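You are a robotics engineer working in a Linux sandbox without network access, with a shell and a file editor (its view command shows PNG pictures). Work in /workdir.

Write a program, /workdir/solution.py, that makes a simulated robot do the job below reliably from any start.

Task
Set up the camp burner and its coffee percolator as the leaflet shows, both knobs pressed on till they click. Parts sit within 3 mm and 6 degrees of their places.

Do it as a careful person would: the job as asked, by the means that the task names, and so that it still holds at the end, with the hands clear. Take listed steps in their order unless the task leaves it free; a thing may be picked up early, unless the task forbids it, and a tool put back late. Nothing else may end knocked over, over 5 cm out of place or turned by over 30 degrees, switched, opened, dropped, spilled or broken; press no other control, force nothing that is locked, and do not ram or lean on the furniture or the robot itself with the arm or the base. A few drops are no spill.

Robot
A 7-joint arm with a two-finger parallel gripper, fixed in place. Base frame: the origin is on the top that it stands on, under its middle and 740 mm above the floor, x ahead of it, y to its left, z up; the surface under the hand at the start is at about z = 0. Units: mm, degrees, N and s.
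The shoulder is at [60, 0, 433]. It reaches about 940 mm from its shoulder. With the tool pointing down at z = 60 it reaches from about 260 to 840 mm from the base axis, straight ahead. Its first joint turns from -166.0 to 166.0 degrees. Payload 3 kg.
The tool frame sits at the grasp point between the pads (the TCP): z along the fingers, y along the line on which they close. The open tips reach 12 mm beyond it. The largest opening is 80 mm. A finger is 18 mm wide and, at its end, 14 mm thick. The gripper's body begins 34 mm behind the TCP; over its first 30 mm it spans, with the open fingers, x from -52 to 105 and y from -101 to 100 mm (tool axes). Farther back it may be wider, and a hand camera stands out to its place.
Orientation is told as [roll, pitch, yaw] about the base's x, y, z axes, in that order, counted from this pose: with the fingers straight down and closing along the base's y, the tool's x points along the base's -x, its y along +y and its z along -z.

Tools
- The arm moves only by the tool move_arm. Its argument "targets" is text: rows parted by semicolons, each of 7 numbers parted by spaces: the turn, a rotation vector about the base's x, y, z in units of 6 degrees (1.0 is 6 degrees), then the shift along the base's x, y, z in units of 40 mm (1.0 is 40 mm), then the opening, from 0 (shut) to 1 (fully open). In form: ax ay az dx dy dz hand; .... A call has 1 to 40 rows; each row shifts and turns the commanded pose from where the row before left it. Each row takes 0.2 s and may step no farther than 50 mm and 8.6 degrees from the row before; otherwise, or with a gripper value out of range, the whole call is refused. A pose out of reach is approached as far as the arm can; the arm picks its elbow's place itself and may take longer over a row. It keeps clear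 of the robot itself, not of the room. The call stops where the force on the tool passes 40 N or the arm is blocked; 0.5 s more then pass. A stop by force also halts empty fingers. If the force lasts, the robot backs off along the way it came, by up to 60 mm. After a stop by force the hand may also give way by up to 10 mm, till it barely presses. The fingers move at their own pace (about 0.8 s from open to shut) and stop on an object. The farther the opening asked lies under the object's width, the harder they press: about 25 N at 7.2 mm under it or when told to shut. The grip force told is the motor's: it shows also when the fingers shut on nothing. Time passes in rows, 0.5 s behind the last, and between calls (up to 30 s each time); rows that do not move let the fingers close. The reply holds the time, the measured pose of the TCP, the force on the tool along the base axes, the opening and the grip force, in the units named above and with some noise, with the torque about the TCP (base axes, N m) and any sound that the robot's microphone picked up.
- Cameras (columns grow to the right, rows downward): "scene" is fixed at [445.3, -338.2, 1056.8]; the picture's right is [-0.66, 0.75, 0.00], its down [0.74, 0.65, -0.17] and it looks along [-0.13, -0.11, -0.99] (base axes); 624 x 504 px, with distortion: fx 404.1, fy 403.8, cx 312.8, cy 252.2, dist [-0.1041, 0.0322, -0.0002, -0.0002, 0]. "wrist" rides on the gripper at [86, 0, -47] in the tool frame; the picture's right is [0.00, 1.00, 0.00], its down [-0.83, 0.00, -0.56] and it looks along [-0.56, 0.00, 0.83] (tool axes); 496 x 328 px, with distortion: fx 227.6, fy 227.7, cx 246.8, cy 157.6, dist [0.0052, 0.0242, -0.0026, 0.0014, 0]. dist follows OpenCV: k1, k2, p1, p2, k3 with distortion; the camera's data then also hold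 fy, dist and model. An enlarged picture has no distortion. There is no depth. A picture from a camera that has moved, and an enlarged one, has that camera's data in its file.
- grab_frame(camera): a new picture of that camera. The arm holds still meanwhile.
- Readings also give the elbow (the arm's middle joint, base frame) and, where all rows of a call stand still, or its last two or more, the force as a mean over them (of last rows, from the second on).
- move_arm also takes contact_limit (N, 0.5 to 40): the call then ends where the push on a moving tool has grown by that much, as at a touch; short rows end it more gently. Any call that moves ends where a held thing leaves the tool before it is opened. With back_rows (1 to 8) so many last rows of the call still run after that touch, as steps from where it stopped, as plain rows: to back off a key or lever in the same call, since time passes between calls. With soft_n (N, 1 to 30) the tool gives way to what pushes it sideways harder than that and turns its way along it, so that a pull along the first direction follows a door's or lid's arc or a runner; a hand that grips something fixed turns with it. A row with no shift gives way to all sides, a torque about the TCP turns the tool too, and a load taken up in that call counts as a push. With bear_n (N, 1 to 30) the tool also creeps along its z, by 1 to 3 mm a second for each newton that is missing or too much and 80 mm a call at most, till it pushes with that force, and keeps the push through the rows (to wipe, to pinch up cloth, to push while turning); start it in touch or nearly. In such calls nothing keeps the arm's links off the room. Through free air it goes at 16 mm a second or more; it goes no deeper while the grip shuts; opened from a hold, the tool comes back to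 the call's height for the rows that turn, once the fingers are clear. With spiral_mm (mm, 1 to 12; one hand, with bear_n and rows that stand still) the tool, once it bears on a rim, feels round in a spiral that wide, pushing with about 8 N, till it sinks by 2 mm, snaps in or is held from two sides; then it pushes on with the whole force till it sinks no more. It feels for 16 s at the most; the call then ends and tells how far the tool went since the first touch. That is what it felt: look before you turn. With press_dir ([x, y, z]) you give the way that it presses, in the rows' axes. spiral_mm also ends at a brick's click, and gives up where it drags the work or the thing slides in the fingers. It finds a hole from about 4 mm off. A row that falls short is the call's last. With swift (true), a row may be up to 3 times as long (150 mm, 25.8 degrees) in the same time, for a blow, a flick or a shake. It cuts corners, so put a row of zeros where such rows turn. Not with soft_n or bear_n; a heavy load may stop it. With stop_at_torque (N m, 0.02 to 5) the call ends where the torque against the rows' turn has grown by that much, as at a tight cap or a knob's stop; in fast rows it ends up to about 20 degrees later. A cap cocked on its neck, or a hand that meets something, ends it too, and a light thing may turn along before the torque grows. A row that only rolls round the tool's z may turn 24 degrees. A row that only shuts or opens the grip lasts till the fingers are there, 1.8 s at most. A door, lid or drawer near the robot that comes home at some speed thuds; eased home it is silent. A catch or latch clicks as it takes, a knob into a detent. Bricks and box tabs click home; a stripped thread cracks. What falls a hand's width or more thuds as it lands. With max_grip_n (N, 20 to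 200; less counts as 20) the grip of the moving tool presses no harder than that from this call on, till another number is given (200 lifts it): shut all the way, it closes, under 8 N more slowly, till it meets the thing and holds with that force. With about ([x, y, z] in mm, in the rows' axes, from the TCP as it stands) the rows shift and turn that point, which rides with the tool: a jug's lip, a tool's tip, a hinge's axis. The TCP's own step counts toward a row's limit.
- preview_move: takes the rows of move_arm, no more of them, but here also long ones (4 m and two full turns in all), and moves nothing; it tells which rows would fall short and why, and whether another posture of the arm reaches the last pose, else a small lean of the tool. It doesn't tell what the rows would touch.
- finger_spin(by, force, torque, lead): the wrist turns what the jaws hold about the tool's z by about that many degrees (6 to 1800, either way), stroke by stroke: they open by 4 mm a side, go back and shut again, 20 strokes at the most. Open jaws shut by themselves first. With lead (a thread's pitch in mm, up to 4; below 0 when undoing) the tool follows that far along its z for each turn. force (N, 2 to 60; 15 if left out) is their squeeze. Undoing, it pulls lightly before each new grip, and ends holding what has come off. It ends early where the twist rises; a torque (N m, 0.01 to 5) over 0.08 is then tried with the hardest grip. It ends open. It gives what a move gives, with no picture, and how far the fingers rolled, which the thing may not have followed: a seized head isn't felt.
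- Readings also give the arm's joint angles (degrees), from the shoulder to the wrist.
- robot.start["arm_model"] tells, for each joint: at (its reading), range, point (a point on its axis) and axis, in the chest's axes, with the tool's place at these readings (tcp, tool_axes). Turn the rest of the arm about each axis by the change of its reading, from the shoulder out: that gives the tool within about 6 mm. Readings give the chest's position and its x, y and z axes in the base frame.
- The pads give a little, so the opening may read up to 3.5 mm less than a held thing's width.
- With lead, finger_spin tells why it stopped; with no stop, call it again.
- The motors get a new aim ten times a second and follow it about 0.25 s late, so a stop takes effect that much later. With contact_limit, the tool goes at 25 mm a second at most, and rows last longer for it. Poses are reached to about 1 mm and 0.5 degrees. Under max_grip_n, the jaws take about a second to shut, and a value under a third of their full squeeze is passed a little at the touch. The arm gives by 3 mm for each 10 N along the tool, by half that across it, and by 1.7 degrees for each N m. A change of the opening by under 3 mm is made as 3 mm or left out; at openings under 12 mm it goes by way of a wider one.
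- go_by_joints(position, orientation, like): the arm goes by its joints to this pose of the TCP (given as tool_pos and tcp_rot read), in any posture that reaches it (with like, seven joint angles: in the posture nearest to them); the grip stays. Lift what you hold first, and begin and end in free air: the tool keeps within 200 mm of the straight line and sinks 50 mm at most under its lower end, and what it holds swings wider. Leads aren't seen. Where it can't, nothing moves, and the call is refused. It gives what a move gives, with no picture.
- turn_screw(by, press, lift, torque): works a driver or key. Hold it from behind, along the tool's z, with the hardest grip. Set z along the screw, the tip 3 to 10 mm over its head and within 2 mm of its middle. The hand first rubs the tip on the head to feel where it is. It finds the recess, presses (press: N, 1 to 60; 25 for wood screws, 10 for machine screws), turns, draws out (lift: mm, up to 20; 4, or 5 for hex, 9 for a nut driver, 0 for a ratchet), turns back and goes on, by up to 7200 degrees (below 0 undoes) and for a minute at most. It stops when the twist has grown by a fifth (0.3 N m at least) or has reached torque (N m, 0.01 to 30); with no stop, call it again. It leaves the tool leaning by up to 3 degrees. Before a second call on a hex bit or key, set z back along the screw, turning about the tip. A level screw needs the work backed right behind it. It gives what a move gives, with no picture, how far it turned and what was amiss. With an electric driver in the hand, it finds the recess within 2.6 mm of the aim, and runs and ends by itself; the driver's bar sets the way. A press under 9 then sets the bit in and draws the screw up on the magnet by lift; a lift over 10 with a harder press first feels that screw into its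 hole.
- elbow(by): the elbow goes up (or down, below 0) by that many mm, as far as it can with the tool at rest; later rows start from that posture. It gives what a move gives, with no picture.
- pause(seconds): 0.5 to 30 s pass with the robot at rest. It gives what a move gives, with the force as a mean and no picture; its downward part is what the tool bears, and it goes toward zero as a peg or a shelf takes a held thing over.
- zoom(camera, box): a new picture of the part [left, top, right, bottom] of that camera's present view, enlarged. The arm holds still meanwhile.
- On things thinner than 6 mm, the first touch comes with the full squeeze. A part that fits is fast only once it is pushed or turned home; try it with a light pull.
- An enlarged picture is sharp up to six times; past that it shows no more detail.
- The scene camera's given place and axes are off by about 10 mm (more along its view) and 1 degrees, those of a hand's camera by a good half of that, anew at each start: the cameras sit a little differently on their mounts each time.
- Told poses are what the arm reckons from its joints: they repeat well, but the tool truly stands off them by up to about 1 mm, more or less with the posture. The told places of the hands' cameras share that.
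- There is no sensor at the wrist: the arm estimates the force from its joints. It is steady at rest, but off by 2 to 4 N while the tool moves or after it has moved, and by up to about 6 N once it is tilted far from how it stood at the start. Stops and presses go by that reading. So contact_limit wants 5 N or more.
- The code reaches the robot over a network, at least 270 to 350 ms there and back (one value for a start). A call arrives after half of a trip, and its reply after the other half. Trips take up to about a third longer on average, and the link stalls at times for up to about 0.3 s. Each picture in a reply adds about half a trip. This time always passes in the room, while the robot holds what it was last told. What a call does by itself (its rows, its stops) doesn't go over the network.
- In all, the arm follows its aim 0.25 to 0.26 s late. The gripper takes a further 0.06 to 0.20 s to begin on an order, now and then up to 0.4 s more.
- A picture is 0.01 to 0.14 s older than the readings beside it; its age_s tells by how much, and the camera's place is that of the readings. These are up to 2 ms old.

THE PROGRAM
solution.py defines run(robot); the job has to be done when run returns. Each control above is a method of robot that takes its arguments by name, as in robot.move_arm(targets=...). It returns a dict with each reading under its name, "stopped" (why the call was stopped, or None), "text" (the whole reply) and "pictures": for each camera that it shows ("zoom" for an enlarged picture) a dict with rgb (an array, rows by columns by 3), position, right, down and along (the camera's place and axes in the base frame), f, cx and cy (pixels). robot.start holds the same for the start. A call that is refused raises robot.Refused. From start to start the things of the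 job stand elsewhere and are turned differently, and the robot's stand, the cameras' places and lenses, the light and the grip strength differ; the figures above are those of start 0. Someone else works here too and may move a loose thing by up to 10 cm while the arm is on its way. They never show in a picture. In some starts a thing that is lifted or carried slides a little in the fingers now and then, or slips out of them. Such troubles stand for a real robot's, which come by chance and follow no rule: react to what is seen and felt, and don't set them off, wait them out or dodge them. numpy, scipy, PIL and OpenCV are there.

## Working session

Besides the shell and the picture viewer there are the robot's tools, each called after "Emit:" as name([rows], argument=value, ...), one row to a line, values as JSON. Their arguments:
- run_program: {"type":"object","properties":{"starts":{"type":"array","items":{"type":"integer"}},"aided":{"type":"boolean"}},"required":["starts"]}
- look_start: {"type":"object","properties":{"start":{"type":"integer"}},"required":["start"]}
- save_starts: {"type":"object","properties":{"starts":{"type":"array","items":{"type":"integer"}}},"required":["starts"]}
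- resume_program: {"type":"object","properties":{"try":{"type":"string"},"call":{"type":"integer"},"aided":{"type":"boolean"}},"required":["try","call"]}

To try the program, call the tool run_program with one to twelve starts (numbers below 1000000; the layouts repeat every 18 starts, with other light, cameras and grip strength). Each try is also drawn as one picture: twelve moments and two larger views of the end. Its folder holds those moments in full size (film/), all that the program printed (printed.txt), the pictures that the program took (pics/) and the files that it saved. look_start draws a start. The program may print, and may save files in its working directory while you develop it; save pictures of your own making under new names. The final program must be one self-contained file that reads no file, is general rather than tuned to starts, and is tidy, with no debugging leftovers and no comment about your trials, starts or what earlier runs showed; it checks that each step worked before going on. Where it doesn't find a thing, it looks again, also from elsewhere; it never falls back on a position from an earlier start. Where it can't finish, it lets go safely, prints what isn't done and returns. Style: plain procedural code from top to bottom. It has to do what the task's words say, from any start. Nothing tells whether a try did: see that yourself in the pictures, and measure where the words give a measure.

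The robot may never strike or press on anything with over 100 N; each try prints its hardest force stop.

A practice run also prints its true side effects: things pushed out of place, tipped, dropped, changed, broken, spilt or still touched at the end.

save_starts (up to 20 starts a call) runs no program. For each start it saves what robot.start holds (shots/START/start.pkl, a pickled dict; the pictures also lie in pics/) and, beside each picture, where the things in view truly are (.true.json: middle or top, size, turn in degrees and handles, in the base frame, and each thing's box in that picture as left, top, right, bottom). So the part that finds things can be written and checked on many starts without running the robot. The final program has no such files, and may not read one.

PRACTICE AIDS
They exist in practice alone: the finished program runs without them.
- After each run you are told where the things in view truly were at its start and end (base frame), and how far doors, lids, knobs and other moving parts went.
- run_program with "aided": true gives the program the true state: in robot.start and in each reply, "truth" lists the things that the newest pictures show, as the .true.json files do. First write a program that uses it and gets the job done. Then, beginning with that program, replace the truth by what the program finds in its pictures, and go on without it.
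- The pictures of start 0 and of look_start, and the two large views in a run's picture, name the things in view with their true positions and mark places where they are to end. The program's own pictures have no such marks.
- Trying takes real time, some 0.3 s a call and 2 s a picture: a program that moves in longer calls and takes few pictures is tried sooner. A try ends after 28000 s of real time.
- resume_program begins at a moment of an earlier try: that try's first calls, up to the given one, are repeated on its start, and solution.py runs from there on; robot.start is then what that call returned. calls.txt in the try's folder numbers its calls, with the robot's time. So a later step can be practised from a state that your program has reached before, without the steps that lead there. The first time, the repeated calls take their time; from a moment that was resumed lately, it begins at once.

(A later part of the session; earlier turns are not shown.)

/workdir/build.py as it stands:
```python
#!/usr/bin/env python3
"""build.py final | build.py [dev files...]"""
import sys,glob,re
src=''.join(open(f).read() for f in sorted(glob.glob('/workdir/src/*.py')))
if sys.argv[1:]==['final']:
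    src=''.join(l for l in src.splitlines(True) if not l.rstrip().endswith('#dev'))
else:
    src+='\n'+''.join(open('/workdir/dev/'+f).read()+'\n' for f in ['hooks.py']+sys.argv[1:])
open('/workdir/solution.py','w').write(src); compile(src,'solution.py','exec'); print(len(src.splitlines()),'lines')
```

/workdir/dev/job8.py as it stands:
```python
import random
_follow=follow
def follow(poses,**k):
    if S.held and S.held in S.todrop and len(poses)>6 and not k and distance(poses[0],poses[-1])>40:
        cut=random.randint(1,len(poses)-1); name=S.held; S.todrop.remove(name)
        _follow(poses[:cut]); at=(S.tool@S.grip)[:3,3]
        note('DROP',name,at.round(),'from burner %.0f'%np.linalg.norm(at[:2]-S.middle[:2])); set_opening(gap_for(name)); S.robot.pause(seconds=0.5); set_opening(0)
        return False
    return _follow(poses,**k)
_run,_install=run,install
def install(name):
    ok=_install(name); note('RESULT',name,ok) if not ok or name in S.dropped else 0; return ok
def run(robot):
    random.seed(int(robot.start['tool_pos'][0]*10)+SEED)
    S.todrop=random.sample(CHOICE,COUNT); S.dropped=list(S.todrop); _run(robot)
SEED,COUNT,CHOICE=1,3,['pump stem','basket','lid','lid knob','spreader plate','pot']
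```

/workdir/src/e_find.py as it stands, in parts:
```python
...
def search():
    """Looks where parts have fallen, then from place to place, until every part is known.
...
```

```bash
cd /workdir; for s in 101 102 103 104 105 106 107 108 109 110 111 112; do echo "== $s snaps $(grep -c 'heard: snap' runs/053_start$s/log.txt) $(cat runs/053_start$s/printed.txt | head -3)"; ./lg 053_start$s | cut -c1-140 | head -32; done
```

```text
== 101 snaps 2 
8 c5 p2 cast [1.02 1.01 .97]
158 c76 p33 look burner head .00 at [77. -644. 8.] tilt 0
158 c76 p33 LOSE burner head [74. -640. 21.]
204 c92 p40 located burner head .81 [112. -697. 19.] at [112. -695. 8.] tilt 0
324 c156 p56 in hand support 1 q .49 .79 [0 .3 0 .2 0 -.2] [4.6 .3 1.2 .3 10. -.4] at [82. -484. 78.] tilt 0
499 c253 p81 target pot q .81 [.4 -1.3 0 .1 -.1 .1]
523 c264 p84 hold basket cost 7.6 (30, 0, 20) of 13
543 c274 p85 < move_arm [178.9, -174.9, 113.1] [.7, 1.1, -1.3] .0 row 4: the held thing left the tool
543 c274 p85 put down basket [166. -155. 8.] 1.8195973183016898 lean 0 low 8
543 c274 p85 LOST basket
543 c274 p85 LOSE basket [178. -173. 27.]
602 c289 p92 located basket .93 [180. -174. 29.] at [181. -174. 8.] tilt 0
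644 c304 p96 in hand basket q .22 .94 [.2 0 -.1 -.1 -.2 0] [2.4 0 5.9 .6 5.4 .2] at [132. -482. 231.] tilt 0
782 c376 p114 in hand lid knob q .53 .47 [.1 .3 .2 0 .1 0] [-.8 .2 .4 -.1 -2.1 0] at [134. -482. 244.] tilt 0
794 c384 p116 check lid knob q .50 0 [.3 -1.3 .4 .1 -.1 0] at [134. -484. 203.] tilt 0
824 c399 p120 POT OFF [-1.5 1.7 0 0 .1 .5] at [134. -483. 78.] tilt 0 at [132. -481. 0] tilt 0
== 102 snaps 2 
7 c5 p2 cast [1.02 1. .97]
174 c86 p35 < move_arm [133.6, -385.4, 96.4] [.7, .5, .9] 21.7 row 15: the held thing left the tool
174 c86 p35 put down burner head [109. -308. 8.] 1.033070834069852 lean 0 low 8
174 c86 p35 LOST burner head
174 c86 p35 LOSE burner head [135. -385. 21.]
205 c98 p39 located burner head .55 [135. -385. 21.] at [139. -381. 6.] tilt 44
236 c113 p49 PUSH burner head [.9 .5 0] [107. -401. 30.]
262 c120 p49 LOSE burner head [181. -367. 15.]
301 c134 p55 located burner head .59 [181. -368. 21.] at [171. -370. 6.] tilt 45
322 c141 p59 PUSH burner head [1. .3 0] [148. -379. 30.]
346 c148 p59 LOSE burner head [219. -359. 15.]
390 c163 p65 located burner head .55 [214. -350. 22.] at [207. -357. 6.] tilt 45
511 c228 p81 in hand support 1 q .43 .64 [0 .2 -.1 0 0 -.1] [-1.8 .3 -2.1 -.3 -6.9 -.9] at [215. -448. 78.] tilt 0
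593 c276 p93 in hand support 3 q .47 .68 [0 .2 -.1 0 0 -.2] [.5 .2 -4.5 -.1 -2.6 -.3] at [184. -532. 77.] tilt 0
634 c297 p98 < move_arm [319.6, -595.3, 156.4] [-.5, .6, -.6] .0 row 7: the held thing left the tool
634 c297 p98 GRASP FAILED .0
638 c299 p98 LOSE pot [354. -573. 68.]
725 c314 p105 located pot .70 [350. -576. 67.] at [350. -575. 8.] tilt 0
831 c355 p116 target pot q .76 [0 1.5 0 .2 0 .1]
843 c359 p116 sunk [-.1 -.1 2.6 -.1 .2 0] [0 1. 3.4] 6.3 False
865 c367 p118 sunk [0 -.5 2.2 .1 .1 -.1] [.8 1. 3.4] 6.3 False
887 c375 p120 sunk [.1 -.6 8.9 .1 0 -.2] [0 2. 1.9] 5.9 False
895 c378 p121 in hand pump stem q .52 .88 [-.1 -.2 0 .1 .1 0] [-5.2 -.3 7.3 .2 -.1 .1] at [177. -478. 228.] tilt 0
1037 c445 p138 look lid .05 at [227. -665. 5.] tilt 20
1037 c445 p138 LOSE lid [230. -653. 19.]
1074 c459 p143 located lid .70 [287. -669. 21.] at [288. -669. 9.] tilt 0
1130 c483 p149 check lid q .79 0 [0 4. 0 -.2 .2 0] at [176. -475. 192.] tilt 0
1162 c499 p153 in hand lid knob q .55 .59 [-.1 .4 -.1 0 .1 0] [-1.1 .3 .9 -.1 .3 -.1] at [176. -479. 244.] tilt 1
1162 c500 p154 target lid q .94 [-.9 3.2 -.5 0 0 0]
1213 c525 p159 POT OFF [.7 -6.4 -.1 -.4 0 .9] at [175. -475. 78.] tilt 0 at [176. -481. 0] tilt 0
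1270 c553 p166 check knobbed lid q .82 0 [.9 -3.3 .3 .1 .1 0] at [176. -482. 192.] tilt 0
== 103 snaps 2 
8 c5 p2 cast [.97 1. 1.02]
94 c39 p21 blocker pump stem
121 c52 p24 put down pump stem [385. -325. 0] .8333333826998031 lean 0 low 0
146 c66 p28 hold gas knob cost 11.5 (38, 6, 0) of 2
405 c212 p62 in hand support 3 q .54 .74 [0 -.2 0 -.1 -.1 -.1] [-2.3 -.1 1.6 -.1 -.3 0] at [434. -171. 79.] tilt 0
== 104 snaps 2 
9 c5 p2 cast [.97 1. 1.02]
96 c41 p24 blocker pump stem
122 c54 p27 put down pump stem [472. -37. 0] .8343013398998237 lean 0 low 0
315 c161 p52 in hand support 1 q .48 .58 [0 .3 .1 .2 -.1 0] [-2.4 .1 1.1 .1 -1.3 -.1] at [454. -146. 78.] tilt 0
357 c185 p58 in hand support 2 q .43 .72 [-.1 .3 -.1 .1 .1 0] [-3.1 .1 0 .2 -.8 0] at [418. -226. 78.] tilt 0
364 c190 p59 sunk [0 -.4 11.2 .1 .3 -.1] [.5 .7 -2.8] 3.9 False
369 c193 p60 in hand support 2 q .41 .72 [-.2 0 -.1 0 .1 0] [-2.8 -.2 0 .1 -.5 -.1] at [417. -226. 78.] tilt 0
680 c362 p102 in hand lid knob q .54 .53 [-.3 .4 -.2 0 0 0] [-1.6 .2 1.1 -.1 -.1 0] at [458. -196. 244.] tilt 0
692 c370 p104 check lid knob q .55 0 [.7 -.2 .2 .1 -.1 0] at [459. -195. 202.] tilt 0
== 105 snaps 2 
8 c5 p2 cast [.96 1.02 1.03]
363 c182 p57 in hand support 3 q .41 .53 [0 -.1 0 .1 -.1 -.1] [13.1 -.1 6. .6 15.5 0] at [465. -154. 78.] tilt 0
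370 c187 p58 sunk [.1 .2 15.3 -.2 .2 -.6] [-.1 -.6 1.4] 2.9 False
376 c191 p59 in hand support 3 q .48 .62 [0 -.1 0 0 0 .1] [10.9 .3 8.2 -.9 3. 1.1] at [465. -154. 79.] tilt 0
383 c196 p60 sunk [.1 -.3 14.9 0 .2 -.1] [-.5 -.7 .1] 2.9 False
389 c200 p61 in hand support 3 q .46 .51 [-.1 .1 0 0 0 .1] [13.2 .3 5.8 -.5 15.6 .4] at [464. -151. 79.] tilt 0
397 c205 p62 sunk [0 .2 15.1 0 .3 0] [-1.1 -.7 -.1] 2.9 False
401 c208 p63 in hand support 3 q .41 .49 [0 0 0 -.1 -.1 .1] [13.6 .2 8.2 -.5 9.9 .5] at [465. -156. 78.] tilt 0
407 c212 p64 sunk [.6 -.1 28.1 0 -.1 -.1] [-1.7 -.4 2.1] 2.9 False
411 c215 p65 in hand support 3 q .45 .47 [-.1 0 0 -.1 0 .3] [3.3 .1 9.4 -.2 4.4 .4] at [464. -148. 78.] tilt 0
503 c264 p78 target pot q .84 [1.3 .4 .2 -.1 -.1 0]
528 c275 p81 hold basket cost 8.4 (30, 0, 1) of 14
554 c288 p84 target pump stem q .00 [-3. -3. 0 0 0 0]
554 c288 p84 target pump stem q .18 [-9.9 -10. 0 0 0 0]
693 c360 p102 in hand lid knob q .48 .50 [-.2 -.1 -.1 -.1 0 0] [-1. -.1 1.1 -.2 1.1 0] at [473. -204. 244.] tilt 0
706 c368 p104 check lid knob q .47 0 [.2 .4 .3 0 0 0] at [474. -203. 203.] tilt 0
== 106 snaps 2 
8 c5 p2 cast [.96 1.02 1.02]
178 c86 p33 < move_arm [117.4, -611.5, 77.9] [-2.6, .2, -1.2] 4.8 row 5: the held thing left the tool
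178 c86 p33 put down burner head [119. -641. 8.] .9474413945840922 lean 0 low 8
178 c86 p33 LOST burner head
178 c86 p33 LOSE burner head [117. -611. 21.]
218 c100 p39 located burner head .73 [111. -640. 21.] at [115. -632. 14.] tilt 44
324 c153 p53 hold support 1 cost 7.0 (30, 0, 1) of 1
431 c213 p67 in hand support 3 q .43 .43 [0 .3 0 .5 .1 .1] [7. .1 9.9 .4 7.4 .8] at [152. -441. 78.] tilt 0
554 c273 p83 hold basket cost 7.6 (30, 0, 20) of 13
562 c277 p84 look basket .00 at [166. -152. 8.] tilt 0
562 c277 p84 LOSE basket [166. -156. 27.]
624 c293 p91 located basket .82 [123. -226. 23.] at [128. -224. 8.] tilt 1
805 c382 p113 in hand lid knob q .47 .46 [-.1 .4 -.2 0 0 0] [-3.1 -.3 .6 -.1 -13.8 -.1] at [128. -484. 244.] tilt 0
812 c387 p114 sunk [-.6 -.9 2.1 .2 -.1 0] [-.8 -.5 1.9] 34.6 False
816 c390 p115 check lid knob q .54 0 [.1 -.8 .4 0 .1 0] at [128. -484. 202.] tilt 0
== 107 snaps 2 
6 c5 p2 cast [.97 1. 1.02]
217 c111 p39 in hand burner cap q .64 .76 [.3 -.1 .2 0 -.2 0] [.3 0 .6 0 .8 0] at [173. -489. 91.] tilt 0
234 c123 p43 hold support 1 cost 9.8 (-20, 0, 0) of 1
257 c136 p46 target burner q .66 [1.6 .4 0 0 0 .1]
264 c140 p46 sunk [-1.6 -1.2 10.9 .1 0 0] [-.4 -1.1 .3] 3.6 False
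321 c171 p54 target burner q .97 [-1.5 -.5 .1 0 0 0]
359 c194 p59 in hand support 3 q .57 .70 [-.1 -.2 -.1 .1 .1 -.1] [-3.1 -.2 -.4 .1 -4.5 -.1] at [176. -540. 78.] tilt 0
366 c199 p60 sunk [.1 .4 9.8 .1 .1 -.1] [.6 -.5 -1.] 3.9 False
533 c286 p83 hold spreader plate cost 8.4 (38, 0, 5) of 3
540 c288 p83 arm room 3
544 c292 p84 arm room 3
560 c299 p86 target basket q .00 [-3. -3. 0 0 0 0]
560 c299 p86 target basket q .00 [-10. -10. 0 0 0 0]
560 c300 p87 target pump stem q .00 [-3. -3. 0 0 0 0]
560 c300 p87 target pump stem q .00 [-10. -10. 0 0 0 0]
644 c349 p99 in hand lid knob q .54 .58 [.1 -.1 -.2 0 .1 0] [.4 -.1 -.4 0 .2 0] at [174. -488. 244.] tilt 0
691 c374 p105 POT OFF [-.1 -2.6 -.2 -.2 -.1 -.1] at [174. -487. 79.] tilt 0 at [174. -490. 0] tilt 0
== 108 snaps 2 
6 c5 p2 cast [.96 1. 1.03]
129 c60 p29 sunk [.4 -.4 8.2 0 .1 .2] [.6 -.5 -.2] 27.1 False
152 c76 p32 < move_arm [248.9, -493.6, 54.4] [-.1, -.4, 1.8] .0 heard: snap row 3: the force on the tool passed its limit at 40 N (the readi
240 c125 p47 in hand burner cap q .22 .95 [0 -.2 .1 0 0 0] [-1.2 0 3.7 -.1 -.5 0] at [160. -484. 90.] tilt 0
280 c149 p53 in hand support 1 q .71 .88 [-.2 .1 -.4 -.2 .3 -.1] [-3.7 .2 1.2 -.1 -.1 -.1] at [108. -478. 78.] tilt 0
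321 c173 p59 in hand support 2 q .46 .70 [0 -.1 -.1 0 0 -.1] [-1.5 -.1 -.1 0 0 .2] at [180. -532. 77.] tilt 0
328 c178 p60 sunk [-.5 .9 10. .1 -.3 0] [.6 .7 .2] 4.0 False
333 c181 p61 in hand support 2 q .50 .71 [0 0 -.1 0 0 -.1] [-1.2 0 -.1 0 .2 .1] at [181. -532. 79.] tilt 0
373 c205 p67 in hand support 3 q .62 .76 [-.1 -.1 -.1 .1 .3 .1] [-3.2 .1 1.2 -.1 0 0] at [190. -445. 77.] tilt 0
480 c265 p83 hold basket cost 7.6 (30, 0, 20) of 12
504 c275 p84 < move_arm [213.7, -225.9, 205.0] [.4, 1.4, -.2] .0 heard: thud row 11: the held thing left the tool
504 c275 p84 put down basket [165. -156. 8.] 1.844259977333618 lean 0 low 8
504 c275 p84 LOST basket
504 c275 p84 LOSE basket [213. -224. 27.]
565 c290 p91 located basket .85 [207. -215. 29.] at [207. -215. 9.] tilt 0
600 c303 p94 < move_arm [225.7, -241.3, 201.3] [-.5, .3, -1.0] .0 heard: thud row 8: the held thing left the tool
600 c303 p94 put down basket [207. -215. 8.] 1.7657761000270882 lean 0 low 8
600 c303 p94 LOST basket
600 c303 p94 LOSE basket [226. -242. 27.]
659 c318 p101 located basket .89 [221. -236. 30.] at [222. -240. 14.] tilt 8
774 c374 p116 look lid .03 at [246. -307. 0] tilt 0
774 c374 p116 LOSE lid [245. -308. 19.]
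814 c388 p121 located lid .79 [188. -306. 21.] at [188. -306. 9.] tilt 0
910 c428 p131 in hand lid knob q .53 .55 [-.1 0 0 0 .2 0] [-1. -.3 .5 -.1 .1 0] at [158. -484. 243.] tilt 0
921 c436 p133 check lid knob q .54 0 [-.1 -.7 .4 .1 .1 0] at [160. -485. 202.] tilt 0
== 109 snaps 2 
8 c5 p2 cast [1.03 1. .98]
208 c102 p37 hold burner cap cost 11.6 (47, 7, 1) of 3
243 c116 p40 target burner head q .00 [-3. -3. 0 0 0 0]
243 c116 p40 target burner head q .32 [-9.9 -9.9 0 0 0 0]
260 c128 p44 blocker pump stem
285 c141 p47 put down pump stem [260. 208. 0] .833386154599713 lean 0 low 0
412 c215 p65 in hand support 3 q .55 .61 [.1 .2 .2 .2 -.2 0] [.6 .2 -1.7 .4 1.1 .1] at [544. 181. 77.] tilt 0
444 c231 p70 look pot .50 at [459. 352. 5.] tilt 7
464 c239 p72 look pot .48 at [458. 352. 5.] tilt 7
== 110 snaps 2 
9 c5 p2 cast [.93 1. 1.07]
94 c38 p21 hold gas knob cost 11.4 (47, 7, 17) of 1
156 c71 p28 blocker pump stem
182 c84 p31 put down pump stem [377. -76. 0] .8334199320231934 lean 0 low 0
457 c234 p68 in hand pot q .65 .79 [.1 -.1 -.1 0 0 .1] [.1 -.3 -.4 .2 0 .7] at [457. -185. 117.] tilt 0
551 c282 p80 in hand basket q .46 .96 [-.4 .6 -.4 0 -.2 0] [-.2 .6 -1.3 0 -.1 0] at [458. -187. 232.] tilt 0
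692 c355 p98 in hand lid knob q .52 .55 [-.1 .3 .1 .1 -.1 .1] [-4.7 .4 3.4 -.2 -16.3 -.1] at [457. -186. 243.] tilt 0
== 111 snaps 2 
8 c5 p2 cast [1.01 1. .99]
233 c120 p43 blocker pump stem
257 c133 p46 put down pump stem [138. -773. 8.] .8333333333440123 lean 0 low 8
348 c186 p59 in hand support 2 q .53 .88 [0 .1 0 .2 0 .1] [-3.7 .1 .3 .1 -1.2 .3] at [156. -532. 78.] tilt 1
387 c210 p65 in hand support 3 q .58 .91 [-.1 .1 -.1 .2 .1 .2] [-2.9 .1 0 .2 -.4 .2] at [146. -445. 78.] tilt 0
433 c234 p71 in hand pot q .55 .67 [-.7 -.2 .1 -.1 0 .1] [-.9 -.4 -1.4 0 -.1 .5] at [123. -488. 117.] tilt 1
== 112 snaps 2 
7 c5 p2 cast [1.01 1.02 .97]
232 c111 p41 in hand burner cap q .11 .95 [0 .1 0 0 0 0] [-.9 .4 4.2 0 -.5 0] at [441. -226. 90.] tilt 0
375 c189 p60 sunk [.1 1.1 11.4 0 -.2 .3] [-.9 -2.6 .9] 3.9 False
493 c253 p77 hold basket cost 9.5 (38, 0, 1) of 12
518 c265 p79 in hand basket q .52 .88 [-.3 .1 .2 .1 0 0] [-.8 .4 2.6 0 1.7 0] at [441. -225. 231.] tilt 0
518 c266 p80 target pump stem q .00 [3. -3. 0 0 0 0]
518 c266 p80 target pump stem q .09 [-2. -9.8 0 0 0 0]
663 c338 p98 in hand lid knob q .53 .49 [-.1 .2 0 .1 -.1 0] [-1.9 .2 .7 -.1 -3. 0] at [441. -226. 244.] tilt 0
663 c339 p99 target lid q .81 [.7 -1.5 -.3 0 0 0]
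676 c346 p100 check lid knob q .52 0 [.3 -1.5 .1 .1 0 0] at [442. -229. 202.] tilt 0
```

```bash
cd /workdir; python3 - <<'E'
import glob,re,collections
C=collections.Counter(); n=0
for f in sorted(glob.glob('runs/*/log.txt')):
    run=f.split('/')[1]; L=open(f).read().splitlines()
    if int(run[:3])<20 or any('DROP' in l for l in L) or not any('cast' in l or 'mount' in l for l in L): continue
    n+=1; name=None
    for i,l in enumerate(L):
        m=re.search(r' hold (.*?) cost',l)
        if m: name=m[1]
        if 'held thing left' in l:
            pos=re.search(r'\[(.*?)\]',l)[1].split(',')[2]
            nxt=[re.search(r'tilt (\d+)',x)[1] for x in L[i:i+400] if ('located '+name in x or 'seen '+name in x) and float(re.search(name+r' ([\d.]+)',x)[1])>.45][:1]
            C[name.rstrip(' 123')]+=1; print(run,name,'z',pos,'tilt',nxt)
print(n,C)
E
```

```text
025_start45 burner head z  118.9 tilt ['0']
025_start47 burner head z  87.8 tilt ['23']
026_start55 basket z  80.5 tilt []
026_start61 support 3 z  82.7 tilt []
026_start61 spreader plate z  239.8 tilt ['8']
036_start62 burner cap z  52.1 tilt ['22']
041_start1009 spreader plate z  229.5 tilt ['10']
041_start16 support 2 z  86.3 tilt ['1']
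041_start86 pump stem z  185.1 tilt ['0']
041_start86 pump stem z  255.5 tilt ['99']
041_start87 burner cap z  81.4 tilt ['0']
041_start87 basket z  216.2 tilt ['0']
046_start89 pot z  156.8 tilt ['0']
046_start90 basket z  106.9 tilt ['1']
046_start92 basket z  183.5 tilt ['0']
046_start92 lid z  66.2 tilt ['0']
053_start101 basket z  113.1 tilt ['0']
053_start102 burner head z  96.4 tilt ['44']
053_start102 pot z  156.4 tilt ['0']
053_start106 burner head z  77.9 tilt ['44']
053_start108 basket z  205.0 tilt ['0']
053_start108 basket z  201.3 tilt ['8']
82 Counter({'basket': 7, 'burner head': 4, 'support': 2, 'spreader plate': 2, 'burner cap': 2, 'pump stem': 2, 'pot': 2, 'lid': 1})
```

```bash
cd /workdir; sed -e "s/^SEED,COUNT,CHOICE=.*/SEED,COUNT,CHOICE=5,3,['gas knob','burner head','burner cap','support 1','support 2','support 3']\ndef finish_off(): return True/" -e "s/^def install(name):/def install(name):\n    if STEPS.index(name)>5: return True/" dev/job8.py > dev/job9.py; cat dev/job9.py | tail -12; ./build.py job9.py
```

```text
        note('DROP',name,at.round(),'from burner %.0f'%np.linalg.norm(at[:2]-S.middle[:2])); set_opening(gap_for(name)); S.robot.pause(seconds=0.5); set_opening(0)
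        return False
    return _follow(poses,**k)
_run,_install=run,install
def install(name):
    if STEPS.index(name)>5: return True
    ok=_install(name); note('RESULT',name,ok) if not ok or name in S.dropped else 0; return ok
def run(robot):
    random.seed(int(robot.start['tool_pos'][0]*10)+SEED)
    S.todrop=random.sample(CHOICE,COUNT); S.dropped=list(S.todrop); _run(robot)
SEED,COUNT,CHOICE=5,3,['gas knob','burner head','burner cap','support 1','support 2','support 3']
def finish_off(): return True
2030 lines
```

Emit:
run_program(starts=[0,1,2,3,4,5,7,9,11,13], aided=true)

```text
start 0: the program ran to its end; ended at 1944 s after 507 calls; force stops 0; side effects: none; picture: runs/054_start0/film.png
truly, at the start (base frame, mm): camp burner middle [177.0, -487.0, 24.0], turned 84.0 degrees; burner head middle [93.0, -807.0, 21.0], turned 120.0 degrees; burner cap middle [216.0, -722.0, 16.0], turned 163.0 degrees; pot support middle [268.0, -651.0, 35.0], turned 90.0 degrees; pot support middle [218.0, -651.0, 35.0], turned 90.0 degrees; pot support middle [168.0, -651.0, 35.0], turned 90.0 degrees; coffee pot middle [100.0, -293.0, 68.0], turned 120.0 degrees; pump stem middle [35.0, -670.0, 68.0], turned 177.0 degrees; coffee basket middle [165.0, -156.0, 27.0], turned 90.0 degrees; spreader plate middle [298.0, -130.0, 14.0], turned 91.0 degrees; pot lid middle [245.0, -308.0, 19.0], turned 90.0 degrees; gas knob middle [115.0, -623.0, 16.0], turned -137.0 degrees; lid knob middle [23.0, -785.0, 18.0], turned -96.0 degrees; percolator leaflet middle [-132.0, -503.0, 133.0], turned 88.0 degrees; coffee pot board middle [170.0, -248.0, 4.0], turned 90.0 degrees
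truly, at the end (base frame, mm): camp burner middle [177.0, -487.0, 24.0], turned 84.0 degrees; burner head middle [159.0, -484.0, 48.0], turned 9.0 degrees; burner cap middle [159.0, -485.0, 63.0], turned 161.0 degrees; pot support middle [185.0, -450.0, 61.0], turned 54.0 degrees; pot support middle [177.0, -525.0, 61.0], turned -66.0 degrees; pot support middle [116.0, -480.0, 61.0], turned 174.0 degrees; coffee pot middle [100.0, -293.0, 68.0], turned 120.0 degrees; pump stem middle [35.0, -669.0, 68.0], turned 178.0 degrees; coffee basket middle [165.0, -156.0, 27.0], turned 90.0 degrees; spreader plate middle [298.0, -130.0, 14.0], turned 91.0 degrees; pot lid middle [245.0, -308.0, 19.0], turned 90.0 degrees; gas knob middle [249.0, -494.0, 34.0], turned 21.0 degrees; lid knob middle [23.0, -784.0, 18.0], turned -95.0 degrees; coffee pot board middle [170.0, -248.0, 4.0], turned 90.0 degrees; burner board middle [168.0, -707.0, 12.0], turned 90.0 degrees; percolator leaflet middle [-132.0, -503.0, 133.0], turned 88.0 degrees

start 1: the program ran to its end; ended at 1894 s after 652 calls; force stops 1, the hardest at 40 N; side effects: none; picture: runs/054_start1/film.png
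truly, at the start (base frame, mm): camp burner middle [506.0, 157.0, 24.0], turned 41.0 degrees; burner head middle [484.0, -18.0, 13.0], turned -148.0 degrees; burner cap middle [177.0, 63.0, 16.0], turned 60.0 degrees; pot support middle [437.0, 3.0, 35.0], turned 45.0 degrees; pot support middle [401.0, 39.0, 35.0], turned 45.0 degrees; pot support middle [366.0, 74.0, 35.0], turned 45.0 degrees; coffee pot middle [461.0, 356.0, 66.0], turned 46.0 degrees; pump stem middle [320.0, 163.0, 68.0], turned 155.0 degrees; coffee basket middle [715.0, 416.0, 27.0], turned 38.0 degrees; spreader plate middle [798.0, 362.0, 14.0], turned 114.0 degrees; pot lid middle [664.0, 234.0, 19.0], turned 111.0 degrees; burner board middle [325.0, 33.0, 12.0], turned 45.0 degrees; yellow cloth middle [203.0, -185.0, 19.0], its own corners [[200.0, -194.0, 1.0], [259.0, -119.0, 6.0], [245.0, -112.0, 23.0], [203.0, -290.0, 1.0]], 29% lying open
truly, at the end (base frame, mm): camp burner middle [507.0, 158.0, 24.0], turned 42.0 degrees; burner cap middle [496.0, 171.0, 63.0], turned 105.0 degrees; pot support middle [295.0, 46.0, 10.0], turned 142.0 degrees; pot support middle [481.0, 129.0, 61.0], turned -108.0 degrees; pot support middle [466.0, 203.0, 61.0], turned 132.0 degrees; coffee pot middle [461.0, 356.0, 66.0], turned 46.0 degrees; pump stem middle [290.0, 237.0, 60.0], turned 169.0 degrees; coffee basket middle [715.0, 416.0, 27.0], turned 38.0 degrees; spreader plate middle [798.0, 362.0, 14.0], turned 114.0 degrees; pot lid middle [664.0, 234.0, 19.0], turned 111.0 degrees; gas knob middle [555.0, 104.0, 34.0], turned 131.0 degrees; lid knob middle [291.0, -49.0, 21.0], turned 22.0 degrees; burner board middle [325.0, 33.0, 12.0], turned 45.0 degrees; yellow cloth middle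 [203.0, -185.0, 19.0], its own corners [[200.0, -194.0, 1.0], [259.0, -119.0, 6.0], [245.0, -112.0, 23.0], [203.0, -290.0, 1.0]], 29% lying open; percolator leaflet middle [236.0, 416.0, 133.0], turned 35.0 degrees
Not done: support 3, pot, pump stem, basket, spreader plate, lid, lid knob

start 2: the program ran to its end; ended at 2742 s after 810 calls; force stops 1, the hardest at 40 N; side effects: none; picture: runs/054_start2/film.png
truly, at the start (base frame, mm): camp burner middle [459.0, -204.0, 24.0], turned 4.0 degrees; burner head middle [200.0, -123.0, 21.0], turned 91.0 degrees; burner cap middle [209.0, -366.0, 13.0], turned -39.0 degrees; pot support middle [280.0, -321.0, 35.0], turned 0.0 degrees; pot support middle [280.0, -271.0, 35.0], turned 0.0 degrees; pot support middle [280.0, -221.0, 35.0], turned 0.0 degrees; coffee pot middle [650.0, -164.0, 68.0], turned 33.0 degrees; pump stem middle [287.0, -136.0, 68.0], turned 0.0 degrees; coffee basket middle [790.0, -223.0, 27.0], turned 3.0 degrees; spreader plate middle [800.0, -310.0, 14.0], turned -175.0 degrees; pot lid middle [620.0, -345.0, 19.0], turned -40.0 degrees; gas knob middle [146.0, -147.0, 16.0], turned -107.0 degrees; lid knob middle [277.0, -73.0, 18.0], turned 22.0 degrees; percolator leaflet middle [396.0, 88.0, 133.0], turned -1.0 degrees; coffee pot board middle [699.0, -232.0, 4.0], turned 3.0 degrees; burner board middle [222.0, -222.0, 12.0], turned 0.0 degrees
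truly, at the end (base frame, mm): camp burner middle [459.0, -204.0, 24.0], turned 4.0 degrees; burner head middle [458.0, -185.0, 48.0], turned -32.0 degrees; burner cap middle [458.0, -185.0, 63.0], turned 34.0 degrees; pot support middle [299.0, -194.0, 18.0], turned -174.0 degrees; pot support middle [422.0, -211.0, 61.0], turned -146.0 degrees; pot support middle [454.0, -142.0, 61.0], turned 94.0 degrees; coffee pot middle [650.0, -164.0, 68.0], turned 33.0 degrees; pump stem middle [377.0, -77.0, 60.0], turned 15.0 degrees; coffee basket middle [790.0, -223.0, 27.0], turned 3.0 degrees; spreader plate middle [800.0, -310.0, 14.0], turned -175.0 degrees; pot lid middle [620.0, -345.0, 19.0], turned -40.0 degrees; gas knob middle [465.0, -275.0, 34.0], turned -89.0 degrees; lid knob middle [277.0, -73.0, 18.0], turned 20.0 degrees; burner board middle [221.0, -221.0, 12.0], turned 0.0 degrees; yellow cloth middle [13.0, -274.0, 19.0], its own corners [[4.0, -279.0, 1.0], [99.0, -268.0, 6.0], [94.0, -253.0, 23.0], [-61.0, -348.0, 1.0]], 29% lying open; percolator leaflet middle [396.0, 88.0, 133.0], turned -1.0 degrees
Not done: support 3, pot, pump stem, basket, spreader plate, lid, lid knob

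start 3: the program ran to its end; ended at 2551 s after 684 calls; force stops 0; side effects: none; picture: runs/054_start3/film.png
truly, at the start (base frame, mm): camp burner middle [142.0, -489.0, 24.0], turned 95.0 degrees; burner head middle [269.0, -722.0, 23.0], turned 90.0 degrees; burner cap middle [139.0, -809.0, 16.0], turned 72.0 degrees; pot support middle [278.0, -645.0, 35.0], turned 90.0 degrees; pot support middle [228.0, -645.0, 35.0], turned 90.0 degrees; pot support middle [178.0, -645.0, 35.0], turned 90.0 degrees; coffee pot middle [116.0, -297.0, 68.0], turned 118.0 degrees; pump stem middle [93.0, -638.0, 68.0], turned 90.0 degrees; coffee basket middle [187.0, -163.0, 27.0], turned 88.0 degrees; spreader plate middle [283.0, -199.0, 14.0], turned 88.0 degrees; pot lid middle [292.0, -329.0, 19.0], turned 124.0 degrees; gas knob middle [228.0, -806.0, 16.0], turned 59.0 degrees; lid knob middle [73.0, -701.0, 21.0], turned 134.0 degrees; percolator leaflet middle [-139.0, -576.0, 133.0], turned 80.0 degrees; coffee pot board middle [188.0, -255.0, 4.0], turned 88.0 degrees; burner board middle [178.0, -703.0, 12.0], turned 90.0 degrees
truly, at the end (base frame, mm): camp burner middle [142.0, -489.0, 24.0], turned 95.0 degrees; burner head middle [125.0, -491.0, 48.0], turned -18.0 degrees; burner cap middle [125.0, -491.0, 63.0], turned 114.0 degrees; pot support middle [203.0, -538.0, 2.0], turned 17.0 degrees; pot support middle [149.0, -527.0, 61.0], turned -55.0 degrees; pot support middle [82.0, -495.0, 61.0], turned -175.0 degrees; coffee pot middle [116.0, -297.0, 68.0], turned 118.0 degrees; pump stem middle [93.0, -638.0, 68.0], turned 90.0 degrees; coffee basket middle [187.0, -163.0, 27.0], turned 88.0 degrees; spreader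 plate middle [283.0, -199.0, 14.0], turned 88.0 degrees; pot lid middle [292.0, -329.0, 19.0], turned 124.0 degrees; gas knob middle [214.0, -483.0, 34.0], turned -26.0 degrees; lid knob middle [73.0, -701.0, 21.0], turned 134.0 degrees; burner board middle [178.0, -703.0, 12.0], turned 90.0 degrees; coffee pot board middle [188.0, -255.0, 4.0], turned 88.0 degrees; percolator leaflet middle [-139.0, -576.0, 133.0], turned 80.0 degrees
Not done: support 3, pot, pump stem, basket, spreader plate, lid, lid knob

start 4: the program ran to its end; ended at 2088 s after 661 calls; force stops 1, the hardest at 40 N; side effects: none; picture: runs/054_start4/film.png
truly, at the start (base frame, mm): camp burner middle [455.0, -215.0, 24.0], turned 131.0 degrees; burner head middle [681.0, -468.0, 21.0], turned 89.0 degrees; burner cap middle [725.0, -388.0, 16.0], turned 148.0 degrees; pot support middle [671.0, -277.0, 35.0], turned 130.0 degrees; pot support middle [633.0, -309.0, 35.0], turned 130.0 degrees; pot support middle [595.0, -341.0, 35.0], turned 130.0 degrees; coffee pot middle [278.0, -137.0, 68.0], turned 165.0 degrees; pump stem middle [462.0, -426.0, 64.0], turned 49.0 degrees; coffee basket middle [227.0, 6.0, 27.0], turned 135.0 degrees; spreader plate middle [260.0, 138.0, 10.0], turned -155.0 degrees; pot lid middle [391.0, -45.0, 19.0], turned 135.0 degrees; gas knob middle [737.0, -307.0, 16.0], turned 30.0 degrees; lid knob middle [582.0, -515.0, 21.0], turned -9.0 degrees; coffee pot board middle [296.0, -55.0, 4.0], turned 135.0 degrees; burner board middle [632.0, -385.0, 12.0], turned 130.0 degrees; percolator leaflet middle [184.0, -394.0, 133.0], turned 122.0 degrees
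truly, at the end (base frame, mm): camp burner middle [455.0, -215.0, 24.0], turned 131.0 degrees; burner head middle [442.0, -226.0, 48.0], turned 17.0 degrees; burner cap middle [442.0, -226.0, 63.0], turned -47.0 degrees; pot support middle [433.0, -184.0, 61.0], turned 102.0 degrees; pot support middle [483.0, -241.0, 61.0], turned -18.0 degrees; pot support middle [409.0, -255.0, 61.0], turned -138.0 degrees; coffee pot middle [278.0, -137.0, 68.0], turned 165.0 degrees; pump stem middle [430.0, -354.0, 60.0], turned 79.0 degrees; coffee basket middle [227.0, 6.0, 27.0], turned 135.0 degrees; spreader plate middle [260.0, 138.0, 10.0], turned -155.0 degrees; pot lid middle [391.0, -45.0, 19.0], turned 135.0 degrees; gas knob middle [509.0, -167.0, 34.0], turned 42.0 degrees; lid knob middle [582.0, -512.0, 21.0], turned -9.0 degrees; coffee pot board middle [296.0, -55.0, 4.0], turned 135.0 degrees; percolator leaflet middle [184.0, -394.0, 133.0], turned 122.0 degrees; burner board middle [632.0, -383.0, 12.0], turned 130.0 degrees

start 5: the program ran to its end; ended at 2518 s after 611 calls; force stops 0; side effects: none; picture: runs/054_start5/film.png
truly, at the start (base frame, mm): camp burner middle [214.0, -485.0, 24.0], turned 84.0 degrees; burner head middle [353.0, -752.0, 21.0], turned 133.0 degrees; burner cap middle [76.0, -818.0, 13.0], turned 15.0 degrees; pot support middle [320.0, -650.0, 35.0], turned 90.0 degrees; pot support middle [270.0, -650.0, 35.0], turned 90.0 degrees; pot support middle [220.0, -650.0, 35.0], turned 90.0 degrees; coffee pot middle [136.0, -338.0, 68.0], turned -179.0 degrees; pump stem middle [200.0, -737.0, 68.0], turned 58.0 degrees; coffee basket middle [281.0, -84.0, 23.0], turned -65.0 degrees; spreader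 plate middle [370.0, -195.0, 11.0], turned 7.0 degrees; pot lid middle [338.0, -316.0, 19.0], turned 173.0 degrees; gas knob middle [282.0, -600.0, 16.0], turned 98.0 degrees; lid knob middle [164.0, -661.0, 21.0], turned 32.0 degrees; coffee pot board middle [220.0, -248.0, 4.0], turned 90.0 degrees
truly, at the end (base frame, mm): camp burner middle [214.0, -485.0, 24.0], turned 84.0 degrees; burner head middle [196.0, -483.0, 48.0], turned 36.0 degrees; burner cap middle [196.0, -483.0, 63.0], turned -100.0 degrees; pot support middle [321.0, -650.0, 35.0], turned 90.0 degrees; pot support middle [272.0, -650.0, 35.0], turned 90.0 degrees; pot support middle [225.0, -580.0, 2.0], turned 108.0 degrees; coffee pot middle [41.0, -339.0, 64.0], turned -178.0 degrees; pump stem middle [201.0, -737.0, 68.0], turned 58.0 degrees; coffee basket middle [281.0, -84.0, 23.0], turned -65.0 degrees; spreader plate middle [370.0, -195.0, 11.0], turned 7.0 degrees; pot lid middle [338.0, -316.0, 19.0], turned 173.0 degrees; gas knob middle [285.0, -493.0, 34.0], turned 2.0 degrees; lid knob middle [165.0, -661.0, 21.0], turned 32.0 degrees; burner board middle [221.0, -707.0, 12.0], turned 90.0 degrees; percolator leaflet middle [-96.0, -596.0, 133.0], turned 99.0 degrees; coffee pot board middle [220.0, -248.0, 4.0], turned 90.0 degrees
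Not done: support 1, support 2, support 3, pot, pump stem, basket, spreader plate, lid, lid knob

start 7: the program ran to its end; ended at 2120 s after 546 calls; force stops 0; side effects: none; picture: runs/054_start7/film.png
truly, at the start (base frame, mm): camp burner middle [483.0, -184.0, 24.0], turned 133.0 degrees; burner head middle [701.0, -440.0, 21.0], turned 61.0 degrees; burner cap middle [671.0, -169.0, 13.0], turned 121.0 degrees; pot support middle [688.0, -243.0, 35.0], turned 135.0 degrees; pot support middle [652.0, -278.0, 35.0], turned 135.0 degrees; pot support middle [616.0, -313.0, 35.0], turned 135.0 degrees; coffee pot middle [313.0, -102.0, 68.0], turned 165.0 degrees; pump stem middle [550.0, -314.0, 68.0], turned 136.0 degrees; coffee basket middle [262.0, 42.0, 27.0], turned 135.0 degrees; spreader plate middle [344.0, 165.0, 13.0], turned 57.0 degrees; pot lid middle [426.0, -9.0, 19.0], turned 135.0 degrees; gas knob middle [618.0, -437.0, 16.0], turned -37.0 degrees; lid knob middle [834.0, -325.0, 18.0], turned -112.0 degrees; coffee pot board middle [331.0, -20.0, 4.0], turned 135.0 degrees
truly, at the end (base frame, mm): camp burner middle [483.0, -183.0, 24.0], turned 133.0 degrees; burner head middle [470.0, -196.0, 48.0], turned -106.0 degrees; burner cap middle [471.0, -196.0, 63.0], turned 92.0 degrees; pot support middle [688.0, -243.0, 35.0], turned 135.0 degrees; pot support middle [652.0, -278.0, 35.0], turned 135.0 degrees; pot support middle [538.0, -57.0, 2.0], turned -117.0 degrees; coffee pot middle [313.0, -102.0, 68.0], turned 165.0 degrees; pump stem middle [669.0, -388.0, 68.0], turned 151.0 degrees; coffee basket middle [262.0, 42.0, 27.0], turned 135.0 degrees; spreader plate middle [344.0, 165.0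, 13.0], turned 57.0 degrees; pot lid middle [426.0, -9.0, 19.0], turned 135.0 degrees; gas knob middle [535.0, -134.0, 34.0], turned 36.0 degrees; lid knob middle [834.0, -325.0, 18.0], turned -112.0 degrees; coffee pot board middle [331.0, -20.0, 4.0], turned 135.0 degrees; burner board middle [657.0, -354.0, 12.0], turned 135.0 degrees
Not done: support 1, support 2, support 3, pot, pump stem, basket, spreader plate, lid, lid knob

start 9: the program ran to its end; ended at 226 s after 84 calls; force stops 0; side effects: none; picture: runs/054_start9/film.png
truly, at the start (base frame, mm): camp burner middle [199.0, -480.0, 24.0], turned 88.0 degrees; burner head middle [123.0, -719.0, 21.0], turned 3.0 degrees; burner cap middle [75.0, -800.0, 13.0], turned -27.0 degrees; pot support middle [320.0, -650.0, 35.0], turned 90.0 degrees; pot support middle [270.0, -650.0, 35.0], turned 90.0 degrees; pot support middle [220.0, -650.0, 35.0], turned 90.0 degrees; coffee pot middle [150.0, -293.0, 68.0], turned 120.0 degrees; pump stem middle [94.0, -633.0, 68.0], turned -150.0 degrees; coffee basket middle [215.0, -156.0, 27.0], turned 90.0 degrees; spreader plate middle [311.0, -143.0, 14.0], turned -101.0 degrees; pot lid middle [341.0, -315.0, 19.0], turned 141.0 degrees; gas knob middle [266.0, -799.0, 16.0], turned 69.0 degrees; lid knob middle [221.0, -595.0, 21.0], turned -24.0 degrees; coffee pot board middle [220.0, -248.0, 4.0], turned 90.0 degrees; burner board middle [220.0, -707.0, 12.0], turned 90.0 degrees; percolator leaflet middle [-119.0, -488.0, 133.0], turned 87.0 degrees
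truly, at the end (base frame, mm): 
Not done: gas knob, burner head, burner cap, support 1, support 2, support 3, pot, pump stem, basket, spreader plate, lid, lid knob

start 11: the program ran to its end; ended at 2862 s after 731 calls; force stops 0; side effects: none; picture: runs/054_start11/film.png
truly, at the start (base frame, mm): camp burner middle [150.0, -481.0, 24.0], turned 93.0 degrees; burner head middle [74.0, -640.0, 21.0], turned 128.0 degrees; burner cap middle [46.0, -743.0, 16.0], turned 61.0 degrees; pot support middle [255.0, -640.0, 35.0], turned 98.0 degrees; pot support middle [205.0, -646.0, 35.0], turned 98.0 degrees; pot support middle [155.0, -653.0, 35.0], turned 98.0 degrees; coffee pot middle [100.0, -293.0, 68.0], turned 120.0 degrees; pump stem middle [158.0, -777.0, 68.0], turned 98.0 degrees; coffee basket middle [165.0, -156.0, 27.0], turned 90.0 degrees; spreader plate middle [272.0, -120.0, 14.0], turned 101.0 degrees; pot lid middle [245.0, -308.0, 19.0], turned 90.0 degrees; gas knob middle [288.0, -652.0, 16.0], turned -89.0 degrees; lid knob middle [223.0, -781.0, 21.0], turned 88.0 degrees; percolator leaflet middle [-139.0, -364.0, 133.0], turned 90.0 degrees
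truly, at the end (base frame, mm): camp burner middle [150.0, -481.0, 24.0], turned 93.0 degrees; burner head middle [132.0, -481.0, 48.0], turned 101.0 degrees; burner cap middle [132.0, -480.0, 63.0], turned 174.0 degrees; pot support middle [181.0, -563.0, 2.0], turned 146.0 degrees; pot support middle [155.0, -518.0, 61.0], turned -58.0 degrees; pot support middle [89.0, -483.0, 61.0], turned -177.0 degrees; coffee pot middle [100.0, -293.0, 68.0], turned 120.0 degrees; pump stem middle [160.0, -775.0, 68.0], turned 96.0 degrees; coffee basket middle [165.0, -156.0, 27.0], turned 90.0 degrees; spreader plate middle [272.0, -120.0, 14.0], turned 101.0 degrees; pot lid middle [245.0, -308.0, 19.0], turned 90.0 degrees; gas knob middle [222.0, -477.0, 34.0], turned -81.0 degrees; lid knob middle [225.0, -781.0, 21.0], turned 87.0 degrees; burner board middle [165.0, -709.0, 12.0], turned 97.0 degrees; coffee pot board middle [170.0, -248.0, 4.0], turned 90.0 degrees; percolator leaflet middle [-139.0, -364.0, 133.0], turned 90.0 degrees
Not done: support 3, pot, pump stem, basket, spreader plate, lid, lid knob

start 13: the program ran to its end; ended at 2527 s after 661 calls; force stops 1, the hardest at 40 N; side effects: none; picture: runs/054_start13/film.png
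truly, at the start (base frame, mm): camp burner middle [479.0, -178.0, 24.0], turned -179.0 degrees; burner head middle [175.0, -314.0, 22.0], turned -123.0 degrees; burner cap middle [164.0, -224.0, 16.0], turned -76.0 degrees; pot support middle [280.0, -337.0, 35.0], turned -8.0 degrees; pot support middle [287.0, -288.0, 35.0], turned -8.0 degrees; pot support middle [294.0, -238.0, 35.0], turned -8.0 degrees; coffee pot middle [656.0, -150.0, 68.0], turned 30.0 degrees; pump stem middle [324.0, -116.0, 68.0], turned -134.0 degrees; coffee basket middle [794.0, -215.0, 27.0], turned 0.0 degrees; spreader plate middle [803.0, -345.0, 14.0], turned -163.0 degrees; pot lid middle [642.0, -295.0, 19.0], turned 0.0 degrees; gas knob middle [174.0, -89.0, 16.0], turned -45.0 degrees; lid knob middle [247.0, -152.0, 21.0], turned -76.0 degrees; percolator leaflet middle [508.0, 75.0, 133.0], turned 3.0 degrees
truly, at the end (base frame, mm): camp burner middle [479.0, -178.0, 24.0], turned -179.0 degrees; burner cap middle [479.0, -196.0, 63.0], turned -60.0 degrees; pot support middle [440.0, -175.0, 61.0], turned 151.0 degrees; pot support middle [516.0, -174.0, 61.0], turned 31.0 degrees; pot support middle [480.0, -239.0, 61.0], turned -89.0 degrees; coffee pot middle [656.0, -150.0, 68.0], turned 30.0 degrees; pump stem middle [536.0, -296.0, 60.0], turned -164.0 degrees; coffee basket middle [794.0, -215.0, 27.0], turned 0.0 degrees; spreader plate middle [803.0, -345.0, 14.0], turned -163.0 degrees; pot lid middle [642.0, -295.0, 19.0], turned 0.0 degrees; gas knob middle [477.0, -106.0, 34.0], turned 82.0 degrees; lid knob middle [248.0, -152.0, 21.0], turned -76.0 degrees; percolator leaflet middle [508.0, 75.0, 133.0], turned 3.0 degrees; burner board middle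 [237.0, -230.0, 12.0], turned -8.0 degrees; coffee pot board middle [702.0, -220.0, 4.0], turned 0.0 degrees
```

```bash
cd /workdir; for d in runs/054_*; do echo "== $d $(cat $d/printed.txt | head -3)"; grep -E "DROP|RESULT|Error" $d/log.txt | cut -c1-110; done
```

```text
== runs/054_start0 
 187.8  331 c83 p32 DROP burner head [  92. -806.   62.] from burner 329
 295.1  510 c124 p44 RESULT burner head True
 335.4  565 c144 p51 DROP burner cap [ 187. -688.   94.] from burner 206
 431.2  718 c186 p64 RESULT burner cap True
 543.1  895 c248 p79 DROP support 3 [ 247. -584.   90.] from burner 133
1938.8 5638 c505 p170 RESULT support 3 True
== runs/054_start1 Not done: support 3, pot, pump stem, basket, spreader plate, lid, lid knob
 205.9  331 c101 p37 DROP burner head [502.  48.  64.] from burner 123
 651.6 1125 c248 p88 RESULT burner head True
 685.0 1157 c263 p91 DROP burner cap [221.  86. 104.] from burner 286
 784.0 1353 c311 p106 RESULT burner cap True
 937.2 1586 c400 p128 DROP support 3 [483.  51.  97.] from burner 120
1879.1 4827 c646 p207 RESULT support 3 False
== runs/054_start11 Not done: support 3, pot, pump stem, basket, spreader plate, lid, lid knob
 213.9  358 c108 p37 DROP burner cap [  93. -644.   75.] from burner 168
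 308.8  511 c150 p50 RESULT burner cap True
 333.5  548 c164 p53 DROP support 1 [ 108. -583.   93.] from burner 105
 733.4 1442 c297 p88 RESULT support 1 True
1371.0 3289 c428 p135 DROP support 3 [ 208. -579.  121.] from burner 124
2858.2 6979 c729 p249 RESULT support 3 False
== runs/054_start13 
 174.2  302 c76 p30 DROP gas knob [ 382. -150.  155.] from burner 108
 272.6  428 c124 p42 RESULT gas knob True
 350.0  528 c165 p52 DROP burner cap [ 165. -226.  120.] from burner 315
 446.0  664 c207 p65 RESULT burner cap True
 512.7  759 c245 p74 DROP support 2 [ 471. -217.  128.] from burner 22
2476.5 6851 c635 p209 RESULT support 2 True
== runs/054_start2 Not done: support 3, pot, pump stem, basket, spreader plate, lid, lid knob
 215.0  336 c107 p37 DROP burner head [ 264. -180.   89.] from burner 194
 321.8  516 c149 p50 RESULT burner head True
 471.7  721 c224 p71 DROP support 1 [ 287. -222.   52.] from burner 174
1699.8 4578 c539 p169 RESULT support 1 True
1766.6 4692 c577 p178 DROP support 3 [ 435. -263.   96.] from burner 81
2727.8 6831 c804 p253 RESULT support 3 False
== runs/054_start3 Not done: support 3, pot, pump stem, basket, spreader plate, lid, lid knob
 183.7  321 c85 p33 DROP burner head [ 269. -719.   99.] from burner 270
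 330.5  542 c137 p48 RESULT burner head True
 361.9  577 c151 p51 DROP burner cap [ 125. -511.  156.] from burner 20
 889.5 1655 c316 p110 RESULT burner cap True
1015.3 1828 c379 p125 DROP support 3 [ 197. -519.   95.] from burner 77
2546.6 6651 c682 p239 RESULT support 3 False
== runs/054_start4 
 167.0  295 c78 p29 DROP burner head [ 587. -388.   70.] from burner 217
 530.4  893 c222 p75 RESULT burner head True
 557.1  921 c236 p78 DROP burner cap [ 635. -336.   99.] from burner 222
 661.0 1100 c278 p91 RESULT burner cap True
1683.1 4177 c532 p173 DROP support 3 [ 668. -268.  102.] from burner 230
2082.9 5404 c659 p207 RESULT support 3 True
== runs/054_start5 Not done: support 1, support 2, support 3, pot, pump stem, basket, spreader plate, lid, lid knob
 185.9  322 c84 p32 DROP burner head [ 290. -615.   84.] from burner 162
 639.9 1085 c228 p78 RESULT burner head True
 776.1 1259 c298 p96 DROP support 1 [ 185. -590.   95.] from burner 108
2513.3 6679 c609 p213 RESULT support 1 False
== runs/054_start7 Not done: support 1, support 2, support 3, pot, pump stem, basket, spreader plate, lid, lid knob
 220.5  365 c107 p38 DROP burner cap [ 671. -173.   49.] from burner 202
 314.8  516 c149 p51 RESULT burner cap True
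 340.1  553 c163 p54 DROP support 1 [ 597. -304.  158.] from burner 166
2115.8 5628 c544 p191 RESULT support 1 False
== runs/054_start9 Not done: gas knob, burner head, burner cap, support 1, support 2, support 3, pot, pump stem, basket, spreader plate, lid, lid knob
 123.6  242 c52 p26 DROP gas knob [ 270. -519.   87.] from burner 98
 208.5  391 c82 p39 RESULT gas knob False
```

```bash
cd /workdir; ./lg 054_start9 120 300 all | cut -c1-190
```

```text
124 c52 p26 DROP gas knob [270. -519. 87.] from burner 98
125 c53 p26 < move_arm [270.2, -520.6, 103.3] [-.1, -.5, .1] 41.2 heard: thud
128 c55 p26 put down gas knob [267. -798. 8.] 1.5068077938285032 lean 0 low 8
128 c55 p26 LOST gas knob
128 c55 p26 LOSE gas knob [270. -520. 16.]
128 c55 p26 travel [313. -521. 293.] 14
132 c58 p27 zoom for gas knob .83
132 c59 p28 any way 2:.66/66 4:.66/67 41:.34/5 64:.30/-0 130:.38/8 176:.90/88 178:.91/88
132 c59 p28 travel [232. -523. 181.] 11
143 c62 p29 travel [266. -548. 181.] 20
149 c65 p30 travel [272. -499. 181.] 38
159 c68 p31 any way 0:.52/113 0:.52/113 27:.29/-10 64:.23/-35 129:.25/-37 180:.71/279 180:.71/279
159 c68 p31 located gas knob .71 [258. -522. 14.] err [-7.5 277.8 -7.4] tilt 180/0 WRONG
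159 c68 p31 travel [247. -563. 259.] 11
169 c72 p33 look gas knob .80 err [-7.2 277.7 -7.5] tilt 180/0 WRONG
169 c72 p33 travel [270. -563. 259.] 9
184 c76 p35 look gas knob .79 err [-7.2 277.4 -7.5] tilt 180/0 WRONG
184 c76 p35 travel [280. -559. 259.] 7
196 c79 p37 look gas knob .81 err [-7.2 277.8 -7.5] tilt 180/0 WRONG
196 c79 p37 travel [280. -559. 259.] 3
208 c82 p39 look gas knob .81 err [-7.2 277.8 -7.5] tilt 180/0 WRONG
208 c82 p39 RESULT gas knob False
225 c84 p40 END
```

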